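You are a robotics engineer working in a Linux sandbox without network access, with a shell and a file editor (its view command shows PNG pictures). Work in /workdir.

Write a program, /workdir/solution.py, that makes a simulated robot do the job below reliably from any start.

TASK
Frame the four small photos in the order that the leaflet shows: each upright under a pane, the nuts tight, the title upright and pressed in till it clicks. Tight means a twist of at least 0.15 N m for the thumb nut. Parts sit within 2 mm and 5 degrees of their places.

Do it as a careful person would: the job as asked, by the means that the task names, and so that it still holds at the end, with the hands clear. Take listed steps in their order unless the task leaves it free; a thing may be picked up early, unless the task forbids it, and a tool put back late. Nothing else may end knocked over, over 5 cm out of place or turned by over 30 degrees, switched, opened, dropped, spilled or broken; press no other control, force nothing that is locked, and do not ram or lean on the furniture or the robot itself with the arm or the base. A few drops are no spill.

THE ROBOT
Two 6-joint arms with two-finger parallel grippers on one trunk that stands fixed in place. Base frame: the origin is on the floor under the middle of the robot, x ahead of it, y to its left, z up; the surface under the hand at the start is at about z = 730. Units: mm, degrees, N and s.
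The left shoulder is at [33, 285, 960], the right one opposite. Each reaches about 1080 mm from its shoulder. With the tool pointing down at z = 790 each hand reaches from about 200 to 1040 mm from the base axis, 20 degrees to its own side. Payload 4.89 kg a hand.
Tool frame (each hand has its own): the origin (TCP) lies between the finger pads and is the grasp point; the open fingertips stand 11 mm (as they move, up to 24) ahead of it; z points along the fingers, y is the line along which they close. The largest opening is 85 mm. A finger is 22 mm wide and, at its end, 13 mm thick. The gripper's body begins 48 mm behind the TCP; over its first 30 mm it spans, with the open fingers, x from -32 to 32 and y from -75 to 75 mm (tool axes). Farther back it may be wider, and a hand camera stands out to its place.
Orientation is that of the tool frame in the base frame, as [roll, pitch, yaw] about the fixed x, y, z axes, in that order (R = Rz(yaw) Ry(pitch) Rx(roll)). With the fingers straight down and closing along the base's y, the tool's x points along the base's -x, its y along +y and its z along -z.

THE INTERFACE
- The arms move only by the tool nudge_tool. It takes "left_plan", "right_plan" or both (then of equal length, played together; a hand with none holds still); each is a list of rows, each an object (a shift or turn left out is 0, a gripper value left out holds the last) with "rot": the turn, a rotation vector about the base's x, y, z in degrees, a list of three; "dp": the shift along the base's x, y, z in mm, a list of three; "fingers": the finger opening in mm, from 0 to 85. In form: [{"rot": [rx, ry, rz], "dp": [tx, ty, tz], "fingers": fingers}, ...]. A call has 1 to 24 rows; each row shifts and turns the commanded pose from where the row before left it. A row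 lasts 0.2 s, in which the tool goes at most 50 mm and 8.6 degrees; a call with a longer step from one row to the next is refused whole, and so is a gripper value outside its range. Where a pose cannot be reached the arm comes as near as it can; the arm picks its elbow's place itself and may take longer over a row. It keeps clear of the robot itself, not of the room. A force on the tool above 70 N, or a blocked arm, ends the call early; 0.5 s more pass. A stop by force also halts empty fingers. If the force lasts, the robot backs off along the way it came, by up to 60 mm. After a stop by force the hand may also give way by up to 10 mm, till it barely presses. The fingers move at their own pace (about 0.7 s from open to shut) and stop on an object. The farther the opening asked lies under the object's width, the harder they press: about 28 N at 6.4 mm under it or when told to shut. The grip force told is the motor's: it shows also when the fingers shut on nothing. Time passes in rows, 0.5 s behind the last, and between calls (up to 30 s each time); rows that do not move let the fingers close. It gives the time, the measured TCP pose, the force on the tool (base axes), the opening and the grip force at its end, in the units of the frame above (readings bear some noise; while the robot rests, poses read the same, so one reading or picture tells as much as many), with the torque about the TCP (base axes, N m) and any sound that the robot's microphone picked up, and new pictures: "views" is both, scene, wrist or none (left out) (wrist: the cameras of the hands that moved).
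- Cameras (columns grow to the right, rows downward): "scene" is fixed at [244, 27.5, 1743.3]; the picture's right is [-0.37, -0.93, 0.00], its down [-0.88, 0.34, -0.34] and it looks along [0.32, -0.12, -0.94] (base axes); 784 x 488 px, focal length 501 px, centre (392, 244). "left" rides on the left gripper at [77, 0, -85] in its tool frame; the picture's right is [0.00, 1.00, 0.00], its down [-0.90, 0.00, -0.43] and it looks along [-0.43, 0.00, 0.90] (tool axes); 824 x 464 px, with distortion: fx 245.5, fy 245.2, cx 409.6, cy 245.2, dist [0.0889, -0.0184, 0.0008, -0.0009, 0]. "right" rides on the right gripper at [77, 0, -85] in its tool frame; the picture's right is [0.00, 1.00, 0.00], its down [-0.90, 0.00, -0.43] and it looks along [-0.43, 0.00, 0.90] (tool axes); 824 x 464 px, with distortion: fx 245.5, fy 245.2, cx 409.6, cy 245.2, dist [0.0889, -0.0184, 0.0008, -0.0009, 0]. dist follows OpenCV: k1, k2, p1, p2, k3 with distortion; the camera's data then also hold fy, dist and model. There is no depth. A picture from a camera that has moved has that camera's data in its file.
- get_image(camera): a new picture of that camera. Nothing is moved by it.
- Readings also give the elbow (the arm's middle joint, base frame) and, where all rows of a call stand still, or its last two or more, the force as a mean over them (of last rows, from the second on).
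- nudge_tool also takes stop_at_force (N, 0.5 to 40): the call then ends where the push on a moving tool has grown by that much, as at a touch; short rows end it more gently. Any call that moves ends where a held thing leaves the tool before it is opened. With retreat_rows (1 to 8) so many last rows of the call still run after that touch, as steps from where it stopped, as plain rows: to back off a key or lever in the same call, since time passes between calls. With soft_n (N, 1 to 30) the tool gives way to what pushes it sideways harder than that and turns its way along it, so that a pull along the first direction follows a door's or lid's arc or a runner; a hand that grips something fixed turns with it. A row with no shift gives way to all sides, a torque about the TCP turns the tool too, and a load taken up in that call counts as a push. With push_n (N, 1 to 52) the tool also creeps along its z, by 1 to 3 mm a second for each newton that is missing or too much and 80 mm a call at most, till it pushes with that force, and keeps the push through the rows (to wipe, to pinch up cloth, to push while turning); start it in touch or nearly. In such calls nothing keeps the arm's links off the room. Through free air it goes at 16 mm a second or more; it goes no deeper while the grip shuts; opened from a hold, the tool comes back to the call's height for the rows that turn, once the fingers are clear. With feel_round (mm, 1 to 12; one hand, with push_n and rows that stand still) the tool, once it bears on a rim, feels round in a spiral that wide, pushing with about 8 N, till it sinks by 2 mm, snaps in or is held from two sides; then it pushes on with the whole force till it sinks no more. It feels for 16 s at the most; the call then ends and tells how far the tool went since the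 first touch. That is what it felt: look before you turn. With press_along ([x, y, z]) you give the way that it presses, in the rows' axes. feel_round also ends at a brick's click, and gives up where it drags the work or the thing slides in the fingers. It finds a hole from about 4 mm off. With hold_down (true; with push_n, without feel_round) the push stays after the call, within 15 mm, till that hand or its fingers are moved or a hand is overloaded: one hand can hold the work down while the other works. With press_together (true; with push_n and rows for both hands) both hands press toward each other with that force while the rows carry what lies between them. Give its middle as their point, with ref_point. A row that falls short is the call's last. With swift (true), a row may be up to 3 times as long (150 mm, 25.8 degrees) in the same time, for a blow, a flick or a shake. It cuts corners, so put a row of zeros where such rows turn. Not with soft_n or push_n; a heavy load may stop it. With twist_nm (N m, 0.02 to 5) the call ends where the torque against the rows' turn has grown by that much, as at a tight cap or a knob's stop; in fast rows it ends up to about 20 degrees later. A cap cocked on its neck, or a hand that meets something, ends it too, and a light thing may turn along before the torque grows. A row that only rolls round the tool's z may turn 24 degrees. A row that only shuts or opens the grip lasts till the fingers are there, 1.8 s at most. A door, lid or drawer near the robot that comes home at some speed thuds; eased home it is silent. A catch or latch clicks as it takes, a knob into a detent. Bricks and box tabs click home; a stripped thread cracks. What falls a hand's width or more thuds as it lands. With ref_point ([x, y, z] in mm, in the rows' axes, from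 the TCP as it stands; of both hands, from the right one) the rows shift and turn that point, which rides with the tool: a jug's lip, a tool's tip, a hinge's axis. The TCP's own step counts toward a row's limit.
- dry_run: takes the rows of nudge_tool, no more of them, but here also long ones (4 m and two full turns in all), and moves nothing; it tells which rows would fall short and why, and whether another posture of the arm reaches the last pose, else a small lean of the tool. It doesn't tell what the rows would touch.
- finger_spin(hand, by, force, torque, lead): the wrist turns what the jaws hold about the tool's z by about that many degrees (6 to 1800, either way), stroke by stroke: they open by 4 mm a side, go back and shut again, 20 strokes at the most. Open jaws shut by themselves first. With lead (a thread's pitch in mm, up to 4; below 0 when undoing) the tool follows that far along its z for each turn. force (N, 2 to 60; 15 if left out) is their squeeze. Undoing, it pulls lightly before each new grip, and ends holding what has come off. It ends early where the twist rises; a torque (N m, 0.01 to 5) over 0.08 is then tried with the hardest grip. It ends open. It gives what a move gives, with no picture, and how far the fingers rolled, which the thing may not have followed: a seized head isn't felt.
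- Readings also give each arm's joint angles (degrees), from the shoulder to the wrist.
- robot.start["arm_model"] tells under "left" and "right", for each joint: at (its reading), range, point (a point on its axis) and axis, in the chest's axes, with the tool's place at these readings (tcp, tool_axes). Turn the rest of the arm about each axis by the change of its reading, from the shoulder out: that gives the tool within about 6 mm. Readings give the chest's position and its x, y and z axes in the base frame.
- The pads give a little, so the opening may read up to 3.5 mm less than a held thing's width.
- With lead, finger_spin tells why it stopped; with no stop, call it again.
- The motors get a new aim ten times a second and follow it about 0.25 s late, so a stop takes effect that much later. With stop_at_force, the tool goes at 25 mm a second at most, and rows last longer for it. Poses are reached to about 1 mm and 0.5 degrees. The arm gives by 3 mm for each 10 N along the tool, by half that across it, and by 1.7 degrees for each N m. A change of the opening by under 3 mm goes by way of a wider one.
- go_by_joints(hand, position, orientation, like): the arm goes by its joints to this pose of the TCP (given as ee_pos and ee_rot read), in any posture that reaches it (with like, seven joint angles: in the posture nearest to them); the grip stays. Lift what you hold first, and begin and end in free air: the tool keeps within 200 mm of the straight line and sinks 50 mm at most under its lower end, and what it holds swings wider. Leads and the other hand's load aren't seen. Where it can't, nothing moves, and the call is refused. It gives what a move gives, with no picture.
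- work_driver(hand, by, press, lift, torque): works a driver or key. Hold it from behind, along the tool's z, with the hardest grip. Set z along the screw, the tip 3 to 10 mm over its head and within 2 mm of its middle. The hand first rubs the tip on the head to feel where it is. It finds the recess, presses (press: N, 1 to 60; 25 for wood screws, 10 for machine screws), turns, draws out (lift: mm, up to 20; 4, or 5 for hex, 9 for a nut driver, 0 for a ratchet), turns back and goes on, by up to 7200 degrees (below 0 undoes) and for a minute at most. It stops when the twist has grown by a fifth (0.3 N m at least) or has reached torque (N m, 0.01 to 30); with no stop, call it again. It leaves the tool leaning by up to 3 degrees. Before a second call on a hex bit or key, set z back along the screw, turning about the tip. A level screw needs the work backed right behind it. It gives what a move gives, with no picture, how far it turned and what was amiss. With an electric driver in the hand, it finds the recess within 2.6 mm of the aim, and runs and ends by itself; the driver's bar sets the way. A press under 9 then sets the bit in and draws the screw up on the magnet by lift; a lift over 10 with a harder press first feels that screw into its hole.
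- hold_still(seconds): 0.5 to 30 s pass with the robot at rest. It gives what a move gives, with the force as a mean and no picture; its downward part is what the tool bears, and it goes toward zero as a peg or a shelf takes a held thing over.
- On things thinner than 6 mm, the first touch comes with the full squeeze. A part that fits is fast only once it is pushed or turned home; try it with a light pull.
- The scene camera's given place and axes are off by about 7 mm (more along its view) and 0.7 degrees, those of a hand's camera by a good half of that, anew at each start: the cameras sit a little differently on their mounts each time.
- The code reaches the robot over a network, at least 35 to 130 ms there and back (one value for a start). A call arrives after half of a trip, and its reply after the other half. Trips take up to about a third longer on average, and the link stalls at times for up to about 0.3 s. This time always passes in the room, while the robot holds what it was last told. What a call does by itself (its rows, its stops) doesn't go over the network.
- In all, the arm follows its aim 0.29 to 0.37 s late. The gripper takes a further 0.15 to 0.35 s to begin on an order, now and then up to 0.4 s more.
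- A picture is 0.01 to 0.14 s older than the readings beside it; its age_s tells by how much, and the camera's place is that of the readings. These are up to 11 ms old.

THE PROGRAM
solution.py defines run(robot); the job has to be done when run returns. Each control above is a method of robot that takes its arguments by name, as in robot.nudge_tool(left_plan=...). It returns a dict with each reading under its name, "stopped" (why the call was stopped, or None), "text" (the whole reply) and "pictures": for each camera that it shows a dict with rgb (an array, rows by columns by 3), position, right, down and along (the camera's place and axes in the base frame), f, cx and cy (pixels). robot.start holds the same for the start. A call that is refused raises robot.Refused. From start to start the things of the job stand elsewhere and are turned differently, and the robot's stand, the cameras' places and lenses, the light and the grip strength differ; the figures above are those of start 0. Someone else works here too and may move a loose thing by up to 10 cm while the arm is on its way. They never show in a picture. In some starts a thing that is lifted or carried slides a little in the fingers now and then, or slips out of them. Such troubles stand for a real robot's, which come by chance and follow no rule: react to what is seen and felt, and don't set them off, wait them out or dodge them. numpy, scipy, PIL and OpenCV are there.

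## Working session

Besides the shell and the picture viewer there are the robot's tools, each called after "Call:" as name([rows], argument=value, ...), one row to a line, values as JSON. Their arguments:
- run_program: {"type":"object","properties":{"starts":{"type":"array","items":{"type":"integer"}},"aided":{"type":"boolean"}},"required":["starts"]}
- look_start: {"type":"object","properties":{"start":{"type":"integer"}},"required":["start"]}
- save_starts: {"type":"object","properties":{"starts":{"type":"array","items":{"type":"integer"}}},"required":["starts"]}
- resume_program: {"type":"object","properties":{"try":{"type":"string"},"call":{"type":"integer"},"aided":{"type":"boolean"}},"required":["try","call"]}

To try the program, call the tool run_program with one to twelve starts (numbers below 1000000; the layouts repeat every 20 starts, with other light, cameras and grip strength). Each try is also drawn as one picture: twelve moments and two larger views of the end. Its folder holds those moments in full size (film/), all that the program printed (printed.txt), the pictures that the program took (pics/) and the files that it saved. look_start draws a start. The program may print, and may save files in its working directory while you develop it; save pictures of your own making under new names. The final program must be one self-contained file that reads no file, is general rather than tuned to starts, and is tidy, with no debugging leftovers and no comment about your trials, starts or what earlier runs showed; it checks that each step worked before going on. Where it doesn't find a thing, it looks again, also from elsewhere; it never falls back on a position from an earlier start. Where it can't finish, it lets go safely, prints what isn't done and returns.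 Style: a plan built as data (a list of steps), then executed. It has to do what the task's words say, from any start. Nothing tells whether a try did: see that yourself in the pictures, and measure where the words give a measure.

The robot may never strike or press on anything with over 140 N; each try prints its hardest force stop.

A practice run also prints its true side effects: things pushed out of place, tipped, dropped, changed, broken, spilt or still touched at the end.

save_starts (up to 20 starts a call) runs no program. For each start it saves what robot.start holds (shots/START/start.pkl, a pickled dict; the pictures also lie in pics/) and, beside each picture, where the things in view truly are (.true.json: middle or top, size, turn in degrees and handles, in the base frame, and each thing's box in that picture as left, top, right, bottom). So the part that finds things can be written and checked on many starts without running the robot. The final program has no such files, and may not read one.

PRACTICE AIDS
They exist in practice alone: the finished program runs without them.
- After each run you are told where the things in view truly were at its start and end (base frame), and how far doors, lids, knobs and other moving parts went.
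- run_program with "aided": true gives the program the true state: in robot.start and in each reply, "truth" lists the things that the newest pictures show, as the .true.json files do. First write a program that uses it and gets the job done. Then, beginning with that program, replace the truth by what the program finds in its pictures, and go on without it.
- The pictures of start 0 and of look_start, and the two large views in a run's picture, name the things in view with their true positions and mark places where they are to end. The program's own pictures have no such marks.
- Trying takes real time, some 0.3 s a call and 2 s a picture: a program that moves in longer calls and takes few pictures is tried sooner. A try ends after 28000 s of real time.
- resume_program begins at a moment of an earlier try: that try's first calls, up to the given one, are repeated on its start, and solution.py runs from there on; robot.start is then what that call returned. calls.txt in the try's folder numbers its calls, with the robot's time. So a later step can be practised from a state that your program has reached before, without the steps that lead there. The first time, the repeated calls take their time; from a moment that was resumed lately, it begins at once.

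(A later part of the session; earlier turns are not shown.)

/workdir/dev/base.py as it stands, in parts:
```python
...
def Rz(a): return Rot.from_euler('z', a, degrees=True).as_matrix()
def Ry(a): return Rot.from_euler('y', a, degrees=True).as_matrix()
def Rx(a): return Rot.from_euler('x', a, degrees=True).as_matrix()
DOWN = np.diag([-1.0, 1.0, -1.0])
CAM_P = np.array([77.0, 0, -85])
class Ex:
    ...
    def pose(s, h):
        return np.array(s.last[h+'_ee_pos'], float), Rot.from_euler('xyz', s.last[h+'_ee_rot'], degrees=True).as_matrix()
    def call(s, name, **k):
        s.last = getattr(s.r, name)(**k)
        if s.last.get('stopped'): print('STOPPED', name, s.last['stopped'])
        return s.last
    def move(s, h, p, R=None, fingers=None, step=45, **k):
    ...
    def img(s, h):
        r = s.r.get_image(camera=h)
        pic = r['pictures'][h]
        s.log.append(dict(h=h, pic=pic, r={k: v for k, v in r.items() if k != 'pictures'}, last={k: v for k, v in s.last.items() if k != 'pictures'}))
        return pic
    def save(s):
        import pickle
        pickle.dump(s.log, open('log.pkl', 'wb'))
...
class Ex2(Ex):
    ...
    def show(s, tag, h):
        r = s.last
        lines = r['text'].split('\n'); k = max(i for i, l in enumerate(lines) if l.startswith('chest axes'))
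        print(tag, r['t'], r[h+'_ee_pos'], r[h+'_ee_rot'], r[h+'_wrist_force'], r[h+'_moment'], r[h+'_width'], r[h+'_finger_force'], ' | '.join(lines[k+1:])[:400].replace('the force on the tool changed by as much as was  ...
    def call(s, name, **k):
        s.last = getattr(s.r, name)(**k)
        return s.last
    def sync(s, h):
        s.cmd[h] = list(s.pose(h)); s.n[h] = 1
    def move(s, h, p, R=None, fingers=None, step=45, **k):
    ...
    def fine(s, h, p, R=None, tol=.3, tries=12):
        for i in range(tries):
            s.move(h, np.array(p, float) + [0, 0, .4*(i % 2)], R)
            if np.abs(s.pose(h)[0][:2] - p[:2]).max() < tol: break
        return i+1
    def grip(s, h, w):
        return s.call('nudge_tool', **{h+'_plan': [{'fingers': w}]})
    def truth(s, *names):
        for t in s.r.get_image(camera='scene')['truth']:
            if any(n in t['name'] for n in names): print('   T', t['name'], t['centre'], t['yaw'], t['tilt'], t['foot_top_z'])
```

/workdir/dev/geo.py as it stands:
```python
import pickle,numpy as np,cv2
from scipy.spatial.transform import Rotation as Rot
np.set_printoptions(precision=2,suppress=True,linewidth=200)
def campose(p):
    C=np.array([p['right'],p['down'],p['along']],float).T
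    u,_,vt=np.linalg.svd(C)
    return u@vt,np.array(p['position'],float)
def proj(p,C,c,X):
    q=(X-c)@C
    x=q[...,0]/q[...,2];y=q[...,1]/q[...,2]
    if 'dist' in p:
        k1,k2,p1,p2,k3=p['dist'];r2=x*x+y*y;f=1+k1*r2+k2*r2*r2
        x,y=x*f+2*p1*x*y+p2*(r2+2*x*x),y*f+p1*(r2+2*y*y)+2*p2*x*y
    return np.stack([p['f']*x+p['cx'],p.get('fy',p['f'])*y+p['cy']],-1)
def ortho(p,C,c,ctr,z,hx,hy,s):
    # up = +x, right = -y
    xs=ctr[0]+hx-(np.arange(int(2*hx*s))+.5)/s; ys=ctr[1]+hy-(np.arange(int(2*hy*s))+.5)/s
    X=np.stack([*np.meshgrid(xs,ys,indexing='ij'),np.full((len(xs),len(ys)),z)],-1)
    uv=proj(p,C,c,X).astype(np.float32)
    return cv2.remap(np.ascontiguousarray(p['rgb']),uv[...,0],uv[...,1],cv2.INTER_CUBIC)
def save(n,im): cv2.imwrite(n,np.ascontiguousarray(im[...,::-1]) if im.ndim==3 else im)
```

View /tmp/a.png

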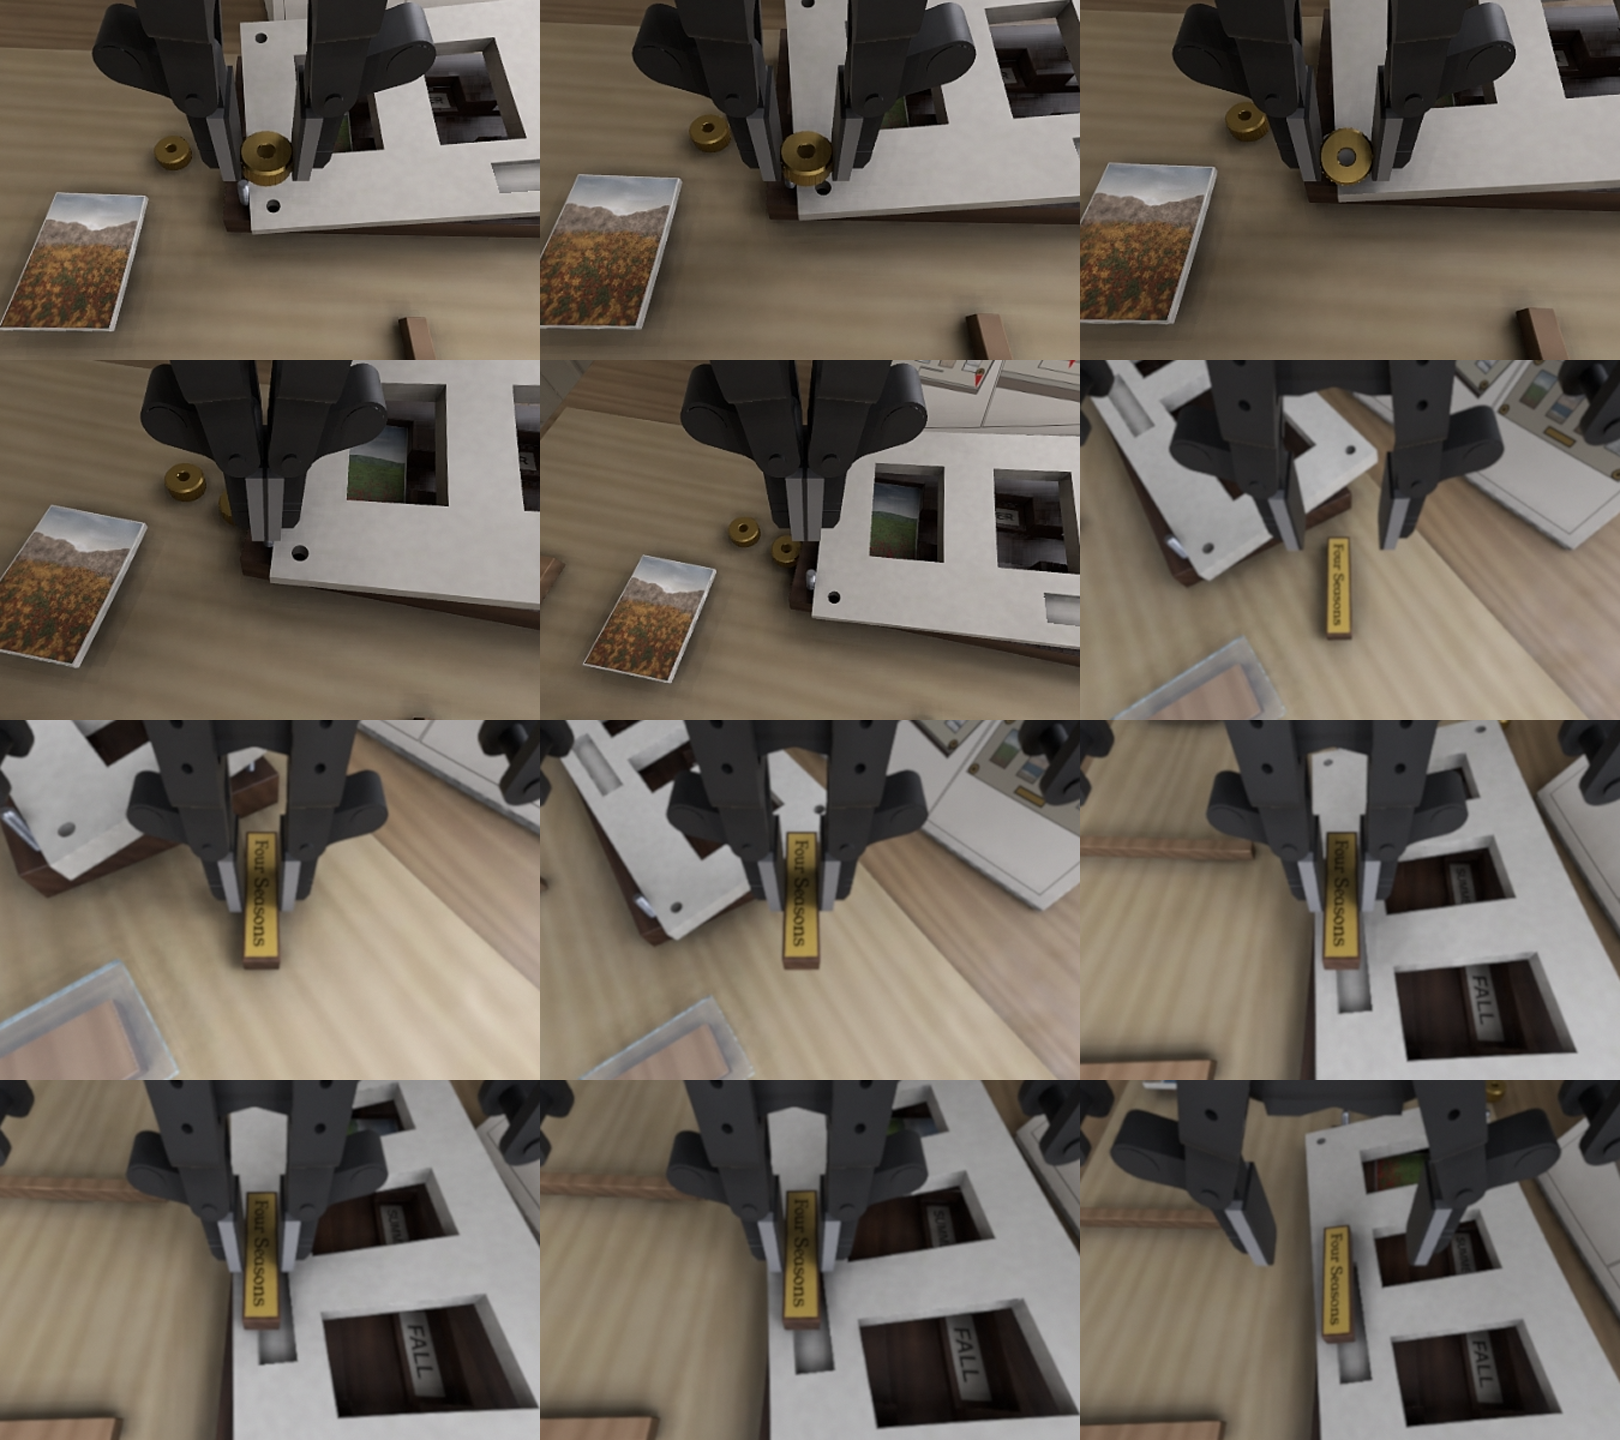

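```bash
cd /workdir; sed -n '88,110p' runs/007_start0/calls.txt | tr '\n' ';'; echo; sed -n '88,103p' runs/006_start0/calls.txt | tr '\n' ';'; ls runs/007_start0/film runs/007_start0/pics; cd dev; python3 -c "
from geo import *
L=pickle.load(open('../runs/007_start0/log.pkl','rb'))
for t in L[0]['r']['truth']: print(t['name'],t['centre'],t['yaw'],t['tilt'])
"
```

```text
88 126.4 s nudge_tool;89 126.5 s get_image;90 127.8 s nudge_tool;91 129.4 s nudge_tool;92 129.5 s get_image;93 132.1 s nudge_tool;94 133.0 s nudge_tool;95 133.1 s get_image;96 135.1 s nudge_tool;97 143.8 s nudge_tool;98 143.9 s get_image;99 145.3 s nudge_tool;100 146.4 s nudge_tool;101 146.6 s get_image;102 146.8 s get_image;103 149.9 s nudge_tool;104 151.8 s nudge_tool;105 151.9 s get_image;106 152.9 s nudge_tool;107 153.9 s nudge_tool;108 154.8 s nudge_tool;109 155.8 s nudge_tool;110 156.7 s nudge_tool;
88 120.1 s nudge_tool;89 120.2 s get_image;90 121.6 s nudge_tool;91 123.2 s nudge_tool;92 123.3 s get_image;93 125.9 s nudge_tool;94 126.8 s nudge_tool;95 127.0 s get_image;96 129.2 s nudge_tool;97 133.1 s nudge_tool;98 133.2 s get_image;99 135.0 s nudge_tool;100 136.2 s nudge_tool;101 136.4 s get_image;102 136.5 s get_image;103 139.6 s nudge_tool;runs/007_start0/film:
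00_0s.png
01_17s.png
02_36s.png
03_54s.png
04_74s.png
05_104s.png
06_126s.png
07_152s.png
08_200s.png
09_205s.png
10_244s.png
11_257s.png

runs/007_start0/pics:
127_left.json
127_left.png
137_left.json
137_left.png
141_left.json
141_left.png
145_left.json
145_left.png
148_scene.json
148_scene.png
150_scene.json
150_scene.png
152_scene.json
152_scene.png
154_scene.json
154_scene.png
155_left.json
155_left.png
157_left.json
157_left.png
160_right.json
160_right.png
167_right.json
167_right.png
169_right.json
169_right.png
171_right.json
171_right.png
177_right.json
177_right.png
180_right.json
180_right.png
181_scene.json
181_scene.png
189_right.json
189_right.png
190_scene.json
190_scene.png
pocketed back board [705.0, -42.0, 757.0] -91.0 0
small poppy photo [714.0, 66.0, 751.0] -91.0 0
acrylic pane [515.0, -385.0, 751.0] -93.0 0
small beach photo [515.0, 190.0, 751.0] -89.0 0
acrylic pane [515.0, -290.0, 751.0] -91.0 0
small autumn photo [625.0, 190.0, 751.0] -92.0 0
acrylic pane [625.0, -385.0, 751.0] -89.0 0
small snow photo [515.0, 285.0, 751.0] -95.0 0
acrylic pane [625.0, -290.0, 751.0] -87.0 0
four-window front [709.0, -53.0, 773.0] -86.0 9
thumb nut [697.0, 156.0, 744.0] -71.0 0
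thumb nut [637.0, 359.0, 739.0] -11.0 31
thumb nut [799.0, 173.0, 744.0] 41.0 0
thumb nut [699.0, 251.0, 744.0] 45.0 0
title plate [725.0, -264.0, 745.0] -122.0 0
seasons frame parts board [625.0, -50.0, 739.0] -90.0 0
```

View /workdir/runs/007_start0/film.png

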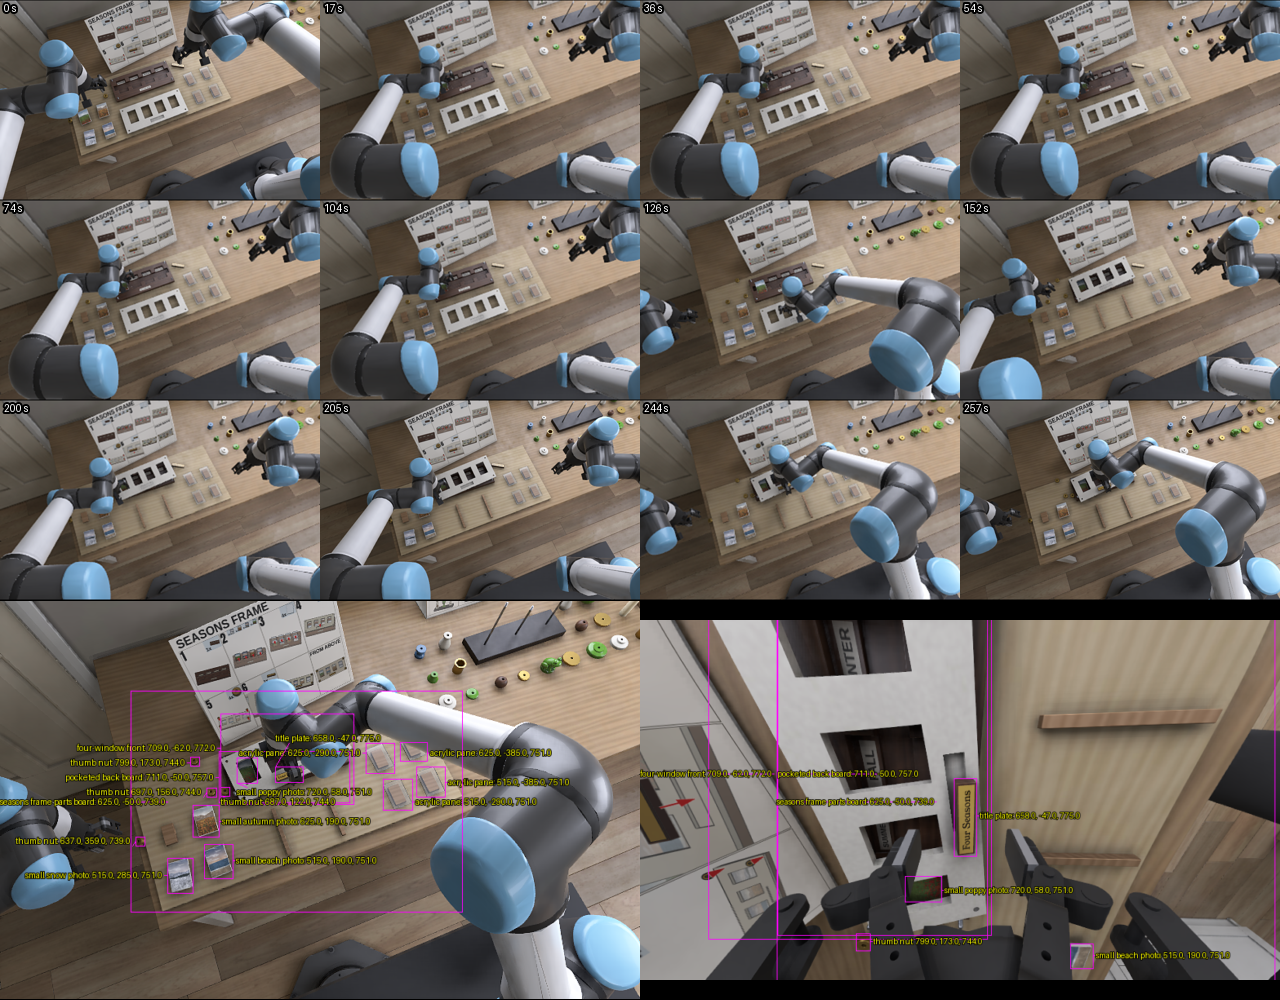

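```bash
cd /workdir && cat dev/base.py > solution.py && cat >> solution.py <<'EOF'

def run(robot):
    e = Ex2(robot)
    def tr(name, T=None): return [t for t in (T or robot.start['truth']) if name in t['name']]
    F = np.array(tr('front')[0]['centre']); B = np.array(tr('back')[0]['centre']); variant = F[1] > -20
    e.move('left', [600, 400, 950])
    h = 'right'
    e.move(h, [*F[:2], 850], DOWN, fingers=42)
    e.move(h, [*F[:2], 750.5+23.4])
    e.grip(h, 15); e.show('grip', h)
    off = e.pose(h)[0] - [*F[:2], 749]; off[1] = 0
    e.move(h, [*F[:2], 820], step=15)
    e.move(h, [*B[:2], 820], step=20)
    P = np.array([*B[:2], 776.]) + off
    e.fine(h, P + [0, 0, 1.5], tol=.4, tries=4); e.show('pre', h)
    e.call('nudge_tool', right_plan=[{'dp': [0, 0, 0]}]*3, push_n=8, feel_round=3); e.show('feel', h); e.sync(h)
    p, R = e.pose(h); yaw = np.degrees(np.arctan2(-R[1, 0], -R[0, 0])); C = p - off; C[2] = 0
    print(C, yaw)
    e.grip(h, 40)
    e.move(h, [*B[:2], 850]); e.img(h)
    e.move(h, [500, -450, 950])
    h = 'left'
    e.move(h, [700, 251, 900], DOWN, fingers=40); e.img(h)
    c = np.array(min([t for t in tr('nut', e.log[-1]['r']['truth']) if t['tilt'] == 0], key=lambda t: np.hypot(t['centre'][0]-699, t['centre'][1]-251))['centre'])
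    e.move(h, [*c[:2], 800]); e.img(h)
    c = np.array(min([t for t in tr('nut', e.log[-1]['r']['truth']) if t['tilt'] == 0], key=lambda t: np.hypot(*(t['centre']-c)[:2]))['centre'])
    print(c)
    e.move(h, [*c[:2], 800])
    e.fine(h, np.array([*c[:2], 741+24.1]), tol=.5, tries=3)
    e.grip(h, 10); e.show('grip', h)
    off = e.pose(h)[0] - [*c[:2], 739]; off[1] = 0
    e.move(h, [*c[:2], 820])
    P = C + Rz(yaw) @ [-53, 148, 776] + off
    print('stud', P)
    e.move(h, P + [0, 0, 20]); e.img(h)
    e.fine(h, P + [0, 0, 2], tol=.4, tries=5); e.show('pre', h)
    e.img(h)
    e.move(h, P + [0, 0, -8], step=1, stop_at_force=4); e.show('down', h)
    if variant:
        e.call('nudge_tool', left_plan=[{'dp': [0, 0, 0]}]*3, push_n=5, feel_round=1.5); e.show('feel', h); e.sync(h)
    e.img(h)
    for i in range(3):
        e.call('finger_spin', hand=h, by=1800, lead=1.0, torque=0.25); e.show('spin', h); e.sync(h)
        e.truth('nut', 'back')
        if 'twist' in e.last['text'] or 'nothing' in e.last['text']: break
    e.img(h)
    e.move(h, e.pose(h)[0] + [0, 0, 50])
    e.img(h)
    e.move(h, [600, 400, 900], DOWN)
    h = 'right'
    t = tr('title')[0]; c = t['centre']
    e.move(h, [*c[:2], 830], Rz(t['yaw']+180) @ DOWN, fingers=34)
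    e.img(h)
    e.fine(h, np.array([*c[:2], 746+24.1]), tol=.5, tries=3)
    e.grip(h, 5); e.show('grip', h)
    off = e.pose(h)[0][2] - 739
    e.move(h, [*c[:2], 830])
    P = C + Rz(yaw) @ [-46, 0, 767+off]
    print('rim', P)
    e.move(h, P + [0, 0, 20], Rz(90+yaw) @ DOWN); e.img(h)
    e.fine(h, P + [0, 0, 2], tol=.4, tries=4); e.show('pre', h); e.img(h)
    e.call('nudge_tool', right_plan=[{'dp': [0, 0, 0]}]*3, push_n=10, feel_round=2); e.show('feel', h); e.sync(h)
    e.img(h); e.truth('title')
    e.grip(h, 30)
    e.move(h, P + [0, 0, 20], fingers=0)
    e.move(h, P + [0, 0, -6], step=2, stop_at_force=4); e.show('touch', h)
    for f in (15, 25, 40):
        e.call('nudge_tool', right_plan=[{'dp': [0, 0, 0]}]*4, push_n=f); e.show('push', h); e.sync(h)
        if 'click' in e.last['text']: break
    e.move(h, P + [0, 0, 50], fingers=60)
    e.img(h); e.truth('title', 'front')
    e.save()
EOF
```

```text
(no output)
```

Call:
run_program(starts=[0,4], aided=true)

```text
start 0: the program ran to its end; ended at 280 s after 68 calls; force stops 0; side effects: none; picture: runs/008_start0/film.png
truly, at the start (base frame, mm): pocketed back board middle [707.0, -50.0, 757.0], turned -90.0 degrees; small poppy photo middle [625.0, 285.0, 751.0], turned -86.0 degrees; acrylic pane middle [515.0, -385.0, 751.0], turned -93.0 degrees; small beach photo middle [515.0, 190.0, 751.0], turned -89.0 degrees; acrylic pane middle [515.0, -290.0, 751.0], turned -91.0 degrees; small autumn photo middle [625.0, 190.0, 751.0], turned -92.0 degrees; acrylic pane middle [625.0, -385.0, 751.0], turned -89.0 degrees; small snow photo middle [515.0, 285.0, 751.0], turned -95.0 degrees; acrylic pane middle [625.0, -290.0, 751.0], turned -87.0 degrees; four-window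 front middle [530.0, -50.0, 754.0], turned -90.0 degrees; thumb nut middle [697.0, 156.0, 744.0], turned -71.0 degrees; thumb nut middle [637.0, 359.0, 739.0], turned -11.0 degrees; thumb nut middle [799.0, 173.0, 744.0], turned 41.0 degrees; thumb nut middle [699.0, 251.0, 744.0], turned 45.0 degrees; title plate middle [725.0, -264.0, 745.0], turned -122.0 degrees; seasons frame parts board middle [625.0, -50.0, 739.0], turned -90.0 degrees
truly, at the end (base frame, mm): pocketed back board middle [707.0, -49.0, 757.0], turned -87.0 degrees; small poppy photo middle [625.0, 285.0, 751.0], turned -86.0 degrees; acrylic pane middle [515.0, -385.0, 751.0], turned -93.0 degrees; small beach photo middle [515.0, 190.0, 751.0], turned -89.0 degrees; acrylic pane middle [515.0, -290.0, 751.0], turned -91.0 degrees; small autumn photo middle [625.0, 190.0, 751.0], turned -92.0 degrees; acrylic pane middle [625.0, -385.0, 751.0], turned -89.0 degrees; small snow photo middle [515.0, 285.0, 751.0], turned -95.0 degrees; acrylic pane middle [625.0, -290.0, 751.0], turned -87.0 degrees; four-window front middle [707.0, -49.0, 762.0], turned -87.0 degrees; thumb nut middle [697.0, 156.0, 744.0], turned -71.0 degrees; thumb nut middle [637.0, 359.0, 739.0], turned -11.0 degrees; thumb nut middle [799.0, 173.0, 744.0], turned 41.0 degrees; thumb nut middle [646.0, 96.0, 772.0], turned 26.0 degrees; title plate middle [661.0, -51.0, 768.0], turned -87.0 degrees; seasons frame parts board middle [625.0, -50.0, 739.0], turned -90.0 degrees
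 board [705.0, -49.0, 757.0] -87.0 0 [739.0, 776.0]
   T thumb nut [697.0, 156.0, 744.0] -71.0 0 [739.0, 749.0]
   T thumb nut [637.0, 359.0, 739.0] -11.0 31 [728.0, 750.0]
   T thumb nut [799.0, 173.0, 744.0] 41.0 0 [739.0, 749.0]
   T thumb nut [644.0, 96.0, 775.0] 54.0 0 [770.0, 780.0]
spin 185.2 [643.9, 95.6, 795.4] [179.8, 0.6, 10.1] [-0.2, 0.1, -0.3] [0.0, -0.05, -0.02] 34.0 0.0 fingers rolled: 900.0 | strokes: 6 ['fingers rolled', 'strokes']
   T pocketed back board [705.0, -49.0, 757.0] -87.0 0 [739.0, 776.0]
   T thumb nut [697.0, 156.0, 744.0] -71.0 0 [739.0, 749.0]
   T thumb nut [637.0, 359.0, 739.0] -11.0 31 [728.0, 750.0]
   T thumb nut [799.0, 173.0, 744.0] 41.0 0 [739.0, 749.0]
   T thumb nut [644.0, 96.0, 772.0] -125.0 0 [767.0, 777.0]
spin 247.4 [643.8, 95.9, 794.7] [-179.3, 0.2, 93.0] [1.0, 0.5, -0.8] [-0.03, 0.0, 0.03] 33.6 0.0 fingers rolled: 439.0 | strokes: 7 | stopped: it turns too hard, or the strokes slip, at about 0.23 N m ['fingers rolled', 'strokes']
   T pocketed back board [704.0, -49.0, 757.0] -87.0 0 [739.0, 776.0]
   T thumb nut [697.0, 156.0, 744.0] -71.0 0 [739.0, 749.0]
   T thumb nut [637.0, 359.0, 739.0] -11.0 31 [728.0, 750.0]
   T thumb nut [799.0, 173.0, 744.0] 41.0 0 [739.0, 749.0]
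   T thumb nut [644.0, 96.0, 772.0] 26.0 0 [767.0, 777.0]
grip 259.0 [724.2, -263.4, 771.1] [-180.0, -0.1, -122.5] [0.2, 0.4, 0.4] [0.0, 0.02, 0.0] 15.9 26.6  []
rim [660.48096792 -51.02809318 799.1       ]
pre 263.0 [660.1, -51.3, 801.2] [-179.9, -0.3, -87.2] [-0.6, -0.1, -0.4] [0.0, 0.03, 0.03] 15.9 26.9  []
feel 267.2 [661.0, -51.2, 794.0] [179.8, -0.3, -86.6] [0.3, 0.6, 1.1] [0.02, -0.01, -0.02] 15.9 26.4 heard: snap | stopped in row 3 (right hand): it sank and bears again, or is held from two sides; the commanded pose is now the measured one ['the right tool went since the first touch', 'heard']
   T title plate [661.0, -51.0, 768.0] -87.0 0 [762.0, 774.0]
touch 273.6 [661.2, -51.2, 797.9] [179.8, -0.3, -86.6] [0.1, 0.9, 0.4] [-0.02, -0.01, 0.02] 0.0 21.9 stopped in row 13 (right hand): F []
push 275.2 [661.2, -51.3, 797.8] [179.9, -0.2, -86.6] [-4.8, -2.4, 14.7] [-0.01, 0.09, 0.0] 0.0 18.4  []
push 276.7 [661.2, -51.2, 797.7] [-180.0, -0.2, -86.6] [-6.9, -3.6, 25.8] [-0.02, 0.19, 0.0] 0.0 18.2  []
push 278.3 [661.2, -51.2, 797.6] [-180.0, -0.2, -86.6] [-11.8, -5.8, 39.3] [-0.07, 0.24, 0.0] 0.0 17.9  []
   T four-window front [707.0, -49.0, 762.0] -87.0 0 [757.0, 767.0]
   T title plate [661.0, -51.0, 768.0] -87.0 0 [762.0, 774.0]

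start 4: the program ran to its end; ended at 273 s after 67 calls; force stops 0; side effects: none; picture: runs/008_start4/film.png
truly, at the start (base frame, mm): pocketed back board middle [707.0, 0.0, 757.0], turned -90.0 degrees; small poppy photo middle [625.0, 335.0, 751.0], turned -86.0 degrees; acrylic pane middle [515.0, -335.0, 751.0], turned -93.0 degrees; small beach photo middle [515.0, 240.0, 751.0], turned -89.0 degrees; acrylic pane middle [515.0, -240.0, 751.0], turned -91.0 degrees; small autumn photo middle [625.0, 240.0, 751.0], turned -92.0 degrees; acrylic pane middle [625.0, -335.0, 751.0], turned -89.0 degrees; small snow photo middle [515.0, 335.0, 751.0], turned -95.0 degrees; acrylic pane middle [625.0, -240.0, 751.0], turned -87.0 degrees; four-window front middle [530.0, 0.0, 754.0], turned -90.0 degrees; thumb nut middle [877.0, 281.0, 735.0], turned 91.0 degrees; thumb nut middle [724.0, 405.0, 741.0], turned -8.0 degrees; thumb nut middle [801.0, 408.0, 740.0], turned -56.0 degrees; thumb nut middle [768.0, 206.0, 744.0], turned -178.0 degrees; title plate middle [774.0, -338.0, 745.0], turned -99.0 degrees; seasons frame parts board middle [625.0, 0.0, 739.0], turned -90.0 degrees
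truly, at the end (base frame, mm): pocketed back board middle [708.0, -3.0, 757.0], turned -90.0 degrees; small poppy photo middle [625.0, 335.0, 751.0], turned -86.0 degrees; acrylic pane middle [515.0, -335.0, 751.0], turned -93.0 degrees; small beach photo middle [515.0, 240.0, 751.0], turned -89.0 degrees; acrylic pane middle [515.0, -240.0, 751.0], turned -91.0 degrees; small autumn photo middle [625.0, 240.0, 751.0], turned -92.0 degrees; acrylic pane middle [625.0, -335.0, 751.0], turned -89.0 degrees; small snow photo middle [515.0, 335.0, 751.0], turned -95.0 degrees; acrylic pane middle [625.0, -240.0, 751.0], turned -87.0 degrees; four-window front middle [709.0, -3.0, 762.0], turned -91.0 degrees; thumb nut middle [877.0, 281.0, 735.0], turned 91.0 degrees; thumb nut middle [724.0, 405.0, 741.0], turned -8.0 degrees; thumb nut middle [801.0, 409.0, 739.0], turned -56.0 degrees; thumb nut middle [656.0, 145.0, 772.0], turned 160.0 degrees; title plate middle [663.0, -3.0, 768.0], turned -90.0 degrees; seasons frame parts board middle [625.0, 0.0, 739.0], turned -90.0 degrees
back board [708.0, -3.0, 757.0] -90.0 0 [739.0, 776.0]
   T thumb nut [877.0, 281.0, 735.0] 91.0 0 [730.0, 740.0]
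   T thumb nut [724.0, 405.0, 741.0] -7.0 49 [728.0, 754.0]
   T thumb nut [801.0, 408.0, 739.0] -56.0 32 [727.0, 752.0]
   T thumb nut [656.0, 145.0, 775.0] -157.0 0 [770.0, 780.0]
spin 198.3 [656.1, 145.5, 795.3] [-179.4, 1.1, 21.1] [-0.4, 0.2, 0.4] [0.0, 0.04, 0.02] 32.5 0.0 fingers rolled: 900.0 | strokes: 6 ['fingers rolled', 'strokes']
   T pocketed back board [708.0, -3.0, 757.0] -90.0 0 [739.0, 776.0]
   T thumb nut [877.0, 281.0, 735.0] 91.0 0 [730.0, 740.0]
   T thumb nut [724.0, 405.0, 741.0] -8.0 48 [728.0, 754.0]
   T thumb nut [801.0, 409.0, 739.0] -56.0 32 [727.0, 752.0]
   T thumb nut [656.0, 146.0, 773.0] 24.0 0 [768.0, 778.0]
spin 240.2 [656.3, 145.7, 794.9] [-179.2, -0.2, 142.3] [-0.2, -0.1, -0.6] [-0.02, 0.02, -0.01] 33.5 0.1 fingers rolled: 211.0 | strokes: 5 | stopped: the twist at the wrist rose to the torque asked for ['fingers rolled', 'strokes']
   T pocketed back board [708.0, -3.0, 757.0] -91.0 0 [739.0, 776.0]
   T thumb nut [877.0, 281.0, 735.0] 91.0 0 [730.0, 740.0]
   T thumb nut [724.0, 405.0, 741.0] -8.0 48 [728.0, 754.0]
   T thumb nut [801.0, 409.0, 739.0] -56.0 32 [727.0, 752.0]
   T thumb nut [656.0, 146.0, 772.0] 160.0 0 [767.0, 777.0]
grip 250.0 [774.6, -338.5, 770.0] [-179.5, -0.1, -99.5] [0.1, -0.8, 0.0] [-0.01, 0.0, -0.05] 16.0 35.1  []
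rim [662.90063056  -3.74085434 798.        ]
pre 257.3 [663.2, -3.2, 799.4] [-179.5, 0.0, -90.3] [0.0, -0.1, 0.1] [0.01, -0.03, 0.0] 16.0 35.1  []
feel 260.2 [662.2, -3.2, 793.0] [-179.9, 0.0, -90.4] [-0.3, 0.4, 0.8] [0.0, -0.01, 0.0] 16.0 35.1 heard: snap | stopped in row 3 (right hand): it sank and bears again, or is held from two sides; the commanded pose is now the measured one ['the right tool went since the first touch', 'heard']
   T title plate [662.0, -3.0, 768.0] -90.0 0 [762.0, 774.0]
touch 266.8 [663.5, -3.6, 798.0] [-179.9, 0.0, -90.4] [0.5, -0.2, 0.8] [-0.02, -0.01, -0.02] 0.0 28.6 stopped in row 13 (right hand): F []
push 268.4 [663.6, -3.6, 797.8] [-179.9, 0.0, -90.4] [-3.6, -1.9, 15.1] [-0.07, 0.11, 0.01] 0.0 24.9  []
push 269.9 [663.6, -3.6, 797.8] [-179.8, 0.0, -90.4] [-7.2, -4.7, 24.4] [-0.08, 0.24, 0.02] 0.0 25.0  []
push 271.4 [663.6, -3.6, 797.7] [-179.8, -0.1, -90.4] [-10.2, -7.5, 39.1] [-0.18, 0.39, -0.02] 0.0 24.7  []
   T four-window front [709.0, -3.0, 762.0] -91.0 0 [757.0, 767.0]
   T title plate [663.0, -3.0, 768.0] -90.0 0 [762.0, 774.0]
```

```bash
cd /workdir; for d in $(ls -d runs/* | tail -2); do ls -l --time-style=full-iso $d/log.pkl; cat $d/printed.txt | grep -v "   T thumb nut .* 744.0" | head -18; tail -1 $d/calls.txt; done
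```

```text
-rw-r--r-- 1 agent agent 15003343 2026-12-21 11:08:57.807726030 +0000 runs/008_start0/log.pkl
grip 6.6 [529.6, -49.6, 772.5] [-180.0, -0.1, 180.0] [0.1, -0.2, 1.8] [-0.12, 0.21, 0.07] 28.8 27.7  []
pre 14.5 [705.9, -50.0, 801.7] [179.9, 0.1, -180.0] [0.0, 0.4, -1.5] [0.04, -0.01, 0.03] 28.8 28.1  []
feel 33.0 [706.0, -48.3, 776.0] [-179.9, 0.0, -176.6] [-3.3, 1.0, 5.8] [-0.04, -0.02, -0.2] 29.0 27.8  ['the right tool went since the first touch']
[706.4 -48.3   0. ] 3.3999999999999995
[699. 251. 744.]
grip 49.9 [699.3, 251.0, 765.0] [179.9, 0.1, 180.0] [0.2, -0.1, 0.7] [0.02, -0.01, -0.01] 21.8 27.6  []
stud [645.01594583  96.29625673 802.        ]
pre 57.7 [645.6, 96.5, 805.3] [179.9, 0.1, 180.0] [1.0, -0.4, -1.0] [0.04, -0.01, -0.01] 21.8 28.0  []
down 60.0 [644.3, 96.8, 798.8] [179.9, 0.1, 180.0] [0.5, 0.1, 0.4] [-0.02, 0.0, 0.02] 21.8 27.7 stopped in row 8 (left hand): F []
spin 123.8 [643.9, 96.5, 796.8] [179.4, 0.6, 10.2] [0.3, 0.6, 0.7] [0.02, 0.0, 0.0] 33.0 0.0 fingers rolled: 1070.0 | strokes: 7 ['fingers rolled', 'strokes']
   T pocketed back board [705.0, -49.0, 757.0] -87.0 0 [739.0, 776.0]
   T thumb nut [637.0, 359.0, 739.0] -11.0 31 [728.0, 750.0]
   T thumb nut [644.0, 96.0, 775.0] 54.0 0 [770.0, 780.0]
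spin 185.2 [643.9, 95.6, 795.4] [179.8, 0.6, 10.1] [-0.2, 0.1, -0.3] [0.0, -0.05, -0.02] 34.0 0.0 fingers rolled: 900.0 | strokes: 6 ['fingers rolled', 'strokes']
   T pocketed back board [705.0, -49.0, 757.0] -87.0 0 [739.0, 776.0]
   T thumb nut [637.0, 359.0, 739.0] -11.0 31 [728.0, 750.0]
   T thumb nut [644.0, 96.0, 772.0] -125.0 0 [767.0, 777.0]
spin 247.4 [643.8, 95.9, 794.7] [-179.3, 0.2, 93.0] [1.0, 0.5, -0.8] [-0.03, 0.0, 0.03] 33.6 0.0 fingers rolled: 439.0 | strokes: 7 | stopped: it turns too hard, or the strokes slip, at about 0.23 N m ['fingers rolled', 'strokes']
68 280.3 s get_image
-rw-r--r-- 1 agent agent 15003050 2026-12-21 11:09:01.515726030 +0000 runs/008_start4/log.pkl
grip 6.2 [528.7, -0.6, 774.6] [-180.0, 0.1, -180.0] [-0.8, -2.1, 2.0] [0.1, 0.17, 0.09] 28.7 34.8  []
pre 14.0 [705.8, -0.7, 803.4] [-180.0, 0.1, -180.0] [0.6, 0.1, -2.1] [0.0, 0.0, 0.0] 28.7 34.5  []
feel 32.6 [707.6, -3.5, 779.8] [179.7, 0.2, -179.7] [1.3, 2.1, 7.5] [-0.07, 0.24, -0.37] 29.3 34.8  ['the right tool went since the first touch']
[708.9  -3.5   0. ] 0.3000000000000138
[768. 206. 744.]
grip 47.6 [768.4, 206.3, 765.3] [-180.0, -0.1, 180.0] [-0.5, 0.3, 0.2] [-0.02, -0.03, 0.01] 22.2 34.9  []
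stud [655.52580386 144.22046517 802.3       ]
pre 51.1 [655.9, 144.4, 805.7] [-180.0, -0.1, 180.0] [-0.6, 0.6, 0.0] [0.0, 0.0, -0.03] 22.2 34.2  []
down 53.0 [655.4, 145.0, 800.9] [-180.0, -0.1, 180.0] [-0.9, -0.9, -0.3] [-0.03, -0.02, 0.03] 22.2 34.5 stopped in row 6 (left hand): F []
feel 70.5 [656.0, 145.1, 798.7] [-179.8, 0.1, -179.3] [-0.8, 3.6, 4.7] [-0.05, 0.02, -0.04] 22.2 35.0  ['the left tool went since the first touch']
spin 135.1 [656.2, 145.8, 797.5] [179.6, 0.6, 21.2] [-0.2, 0.6, 0.0] [-0.02, -0.01, -0.03] 32.5 0.1 fingers rolled: 1060.0 | strokes: 7 ['fingers rolled', 'strokes']
   T pocketed back board [708.0, -3.0, 757.0] -90.0 0 [739.0, 776.0]
   T thumb nut [877.0, 281.0, 735.0] 91.0 0 [730.0, 740.0]
   T thumb nut [724.0, 405.0, 741.0] -7.0 49 [728.0, 754.0]
   T thumb nut [801.0, 408.0, 739.0] -56.0 32 [727.0, 752.0]
   T thumb nut [656.0, 145.0, 775.0] -157.0 0 [770.0, 780.0]
spin 198.3 [656.1, 145.5, 795.3] [-179.4, 1.1, 21.1] [-0.4, 0.2, 0.4] [0.0, 0.04, 0.02] 32.5 0.0 fingers rolled: 900.0 | strokes: 6 ['fingers rolled', 'strokes']
   T pocketed back board [708.0, -3.0, 757.0] -90.0 0 [739.0, 776.0]
67 273.4 s get_image
```

```bash
cd /workdir && df -h /workdir | tail -1; rm -f runs/00[5-7]*/log.pkl; cat dev/base.py > solution.py && cat >> solution.py <<'EOF'

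import pickle
def run(robot):
    e = Ex2(robot); LOG = []
    T = {'all': robot.start['truth']}
    def shot(h, tag):
        r = robot.get_image(camera=h); T['all'] = r['truth']
        LOG.append(dict(h=h, tag=tag, pos=e.last[h+'_ee_pos'], rot=e.last[h+'_ee_rot'], width=e.last[h+'_width'], truth=r['truth'], cam={k: v for k, v in r['pictures'][h].items() if k != 'rgb'}))
    def tr(name): return [t for t in robot.start['truth'] if name in t['name']]
    BASE = {'left': np.array([60, 420.]), 'right': np.array([60, -420.])}
    def look(h, target, dist, yaw, pitch, roll, tag):
        R = Rz(yaw) @ Ry(pitch) @ Rx(roll) @ DOWN
        cam = np.array(target, float) - dist*(R @ np.array([-0.431, 0, 0.9023]))
        e.move(h, cam - R @ CAM_P, R); shot(h, tag)
    def hover(h, c, yaw, tag):
        c = np.array(c, float)
        for back, up in ((45, 95), (0, 50)):
            p = c + [0, 0, up] - Rz(yaw) @ [back, 0, 0]
            d = p[:2] - BASE[h]; r = np.linalg.norm(d)
            if r > 900: p[:2] = BASE[h] + d*900/r
            e.move(h, p, Rz(yaw) @ DOWN); shot(h, tag)
        e.move(h, e.cmd[h][0] + [0, 0, 30])
    F = np.array(tr('front')[0]['centre']) + [0, 0, 5]; B = np.array(tr('back')[0]['centre'])
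    e.move('right', [450, -520, 1000])
    for h, s in (('left', 1), ('right', -1)):
        look(h, F + [0, 70*s, 0], 230, 0, 0, 0, 'cal')
        look(h, F + [0, 0, 0], 220, 70*s, 10, 0, 'cal')
        look(h, F + [0, -50*s, 0], 210, -20*s, 15, 15*s, 'cal')
        look(h, F + [0, 0, 0], 220, -110*s, 10, 0, 'cal')
        e.move(h, [F[0], F[1] + 100*s, 900], DOWN)
        look(h, [F[0] + 130, F[1] + 250*s, 739], 360, 0, 0, 0, 'survey')
        look(h, [F[0] + 330, F[1] + 250*s, 739], 360, 0, -12, 0, 'survey')
        look(h, B, 260, 0, -10, 0, 'back')
        e.move(h, [F[0] + 50, F[1] + 200*s, 880], DOWN)
        if h == 'left':
            for t in tr('photo'): hover(h, t['centre'], 0, t['name'])
            for t in tr('nut'): hover(h, t['centre'], 0, t['name'])
        else:
            for t in tr('pane')[:3]: hover(h, t['centre'], 0, t['name'])
            for t in tr('title'): hover(h, t['centre'], (t['yaw'] + 90) % 180 - 90, t['name'])
        e.move(h, [500, 450*s, 950], DOWN)
        e.move(h, [450, 520*s, 1000])
    robot.get_image(camera='scene')
    if abs(F[1] + 50) < 1 and abs(F[0] - 530) < 1:
        h = 'left'
        for z in (830, 790):
            for r in (900, 910, 915, 920, 924):
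                e.move(h, [60 + r, 420, z]); e.show(r, h); print(e.last['left_joint angles'])
        e.move(h, [600, 420, 900])
    pickle.dump(LOG, open('log.pkl', 'wb'))
EOF
```

```text
/dev/vda        252G  1.7G   80G   3% /
```

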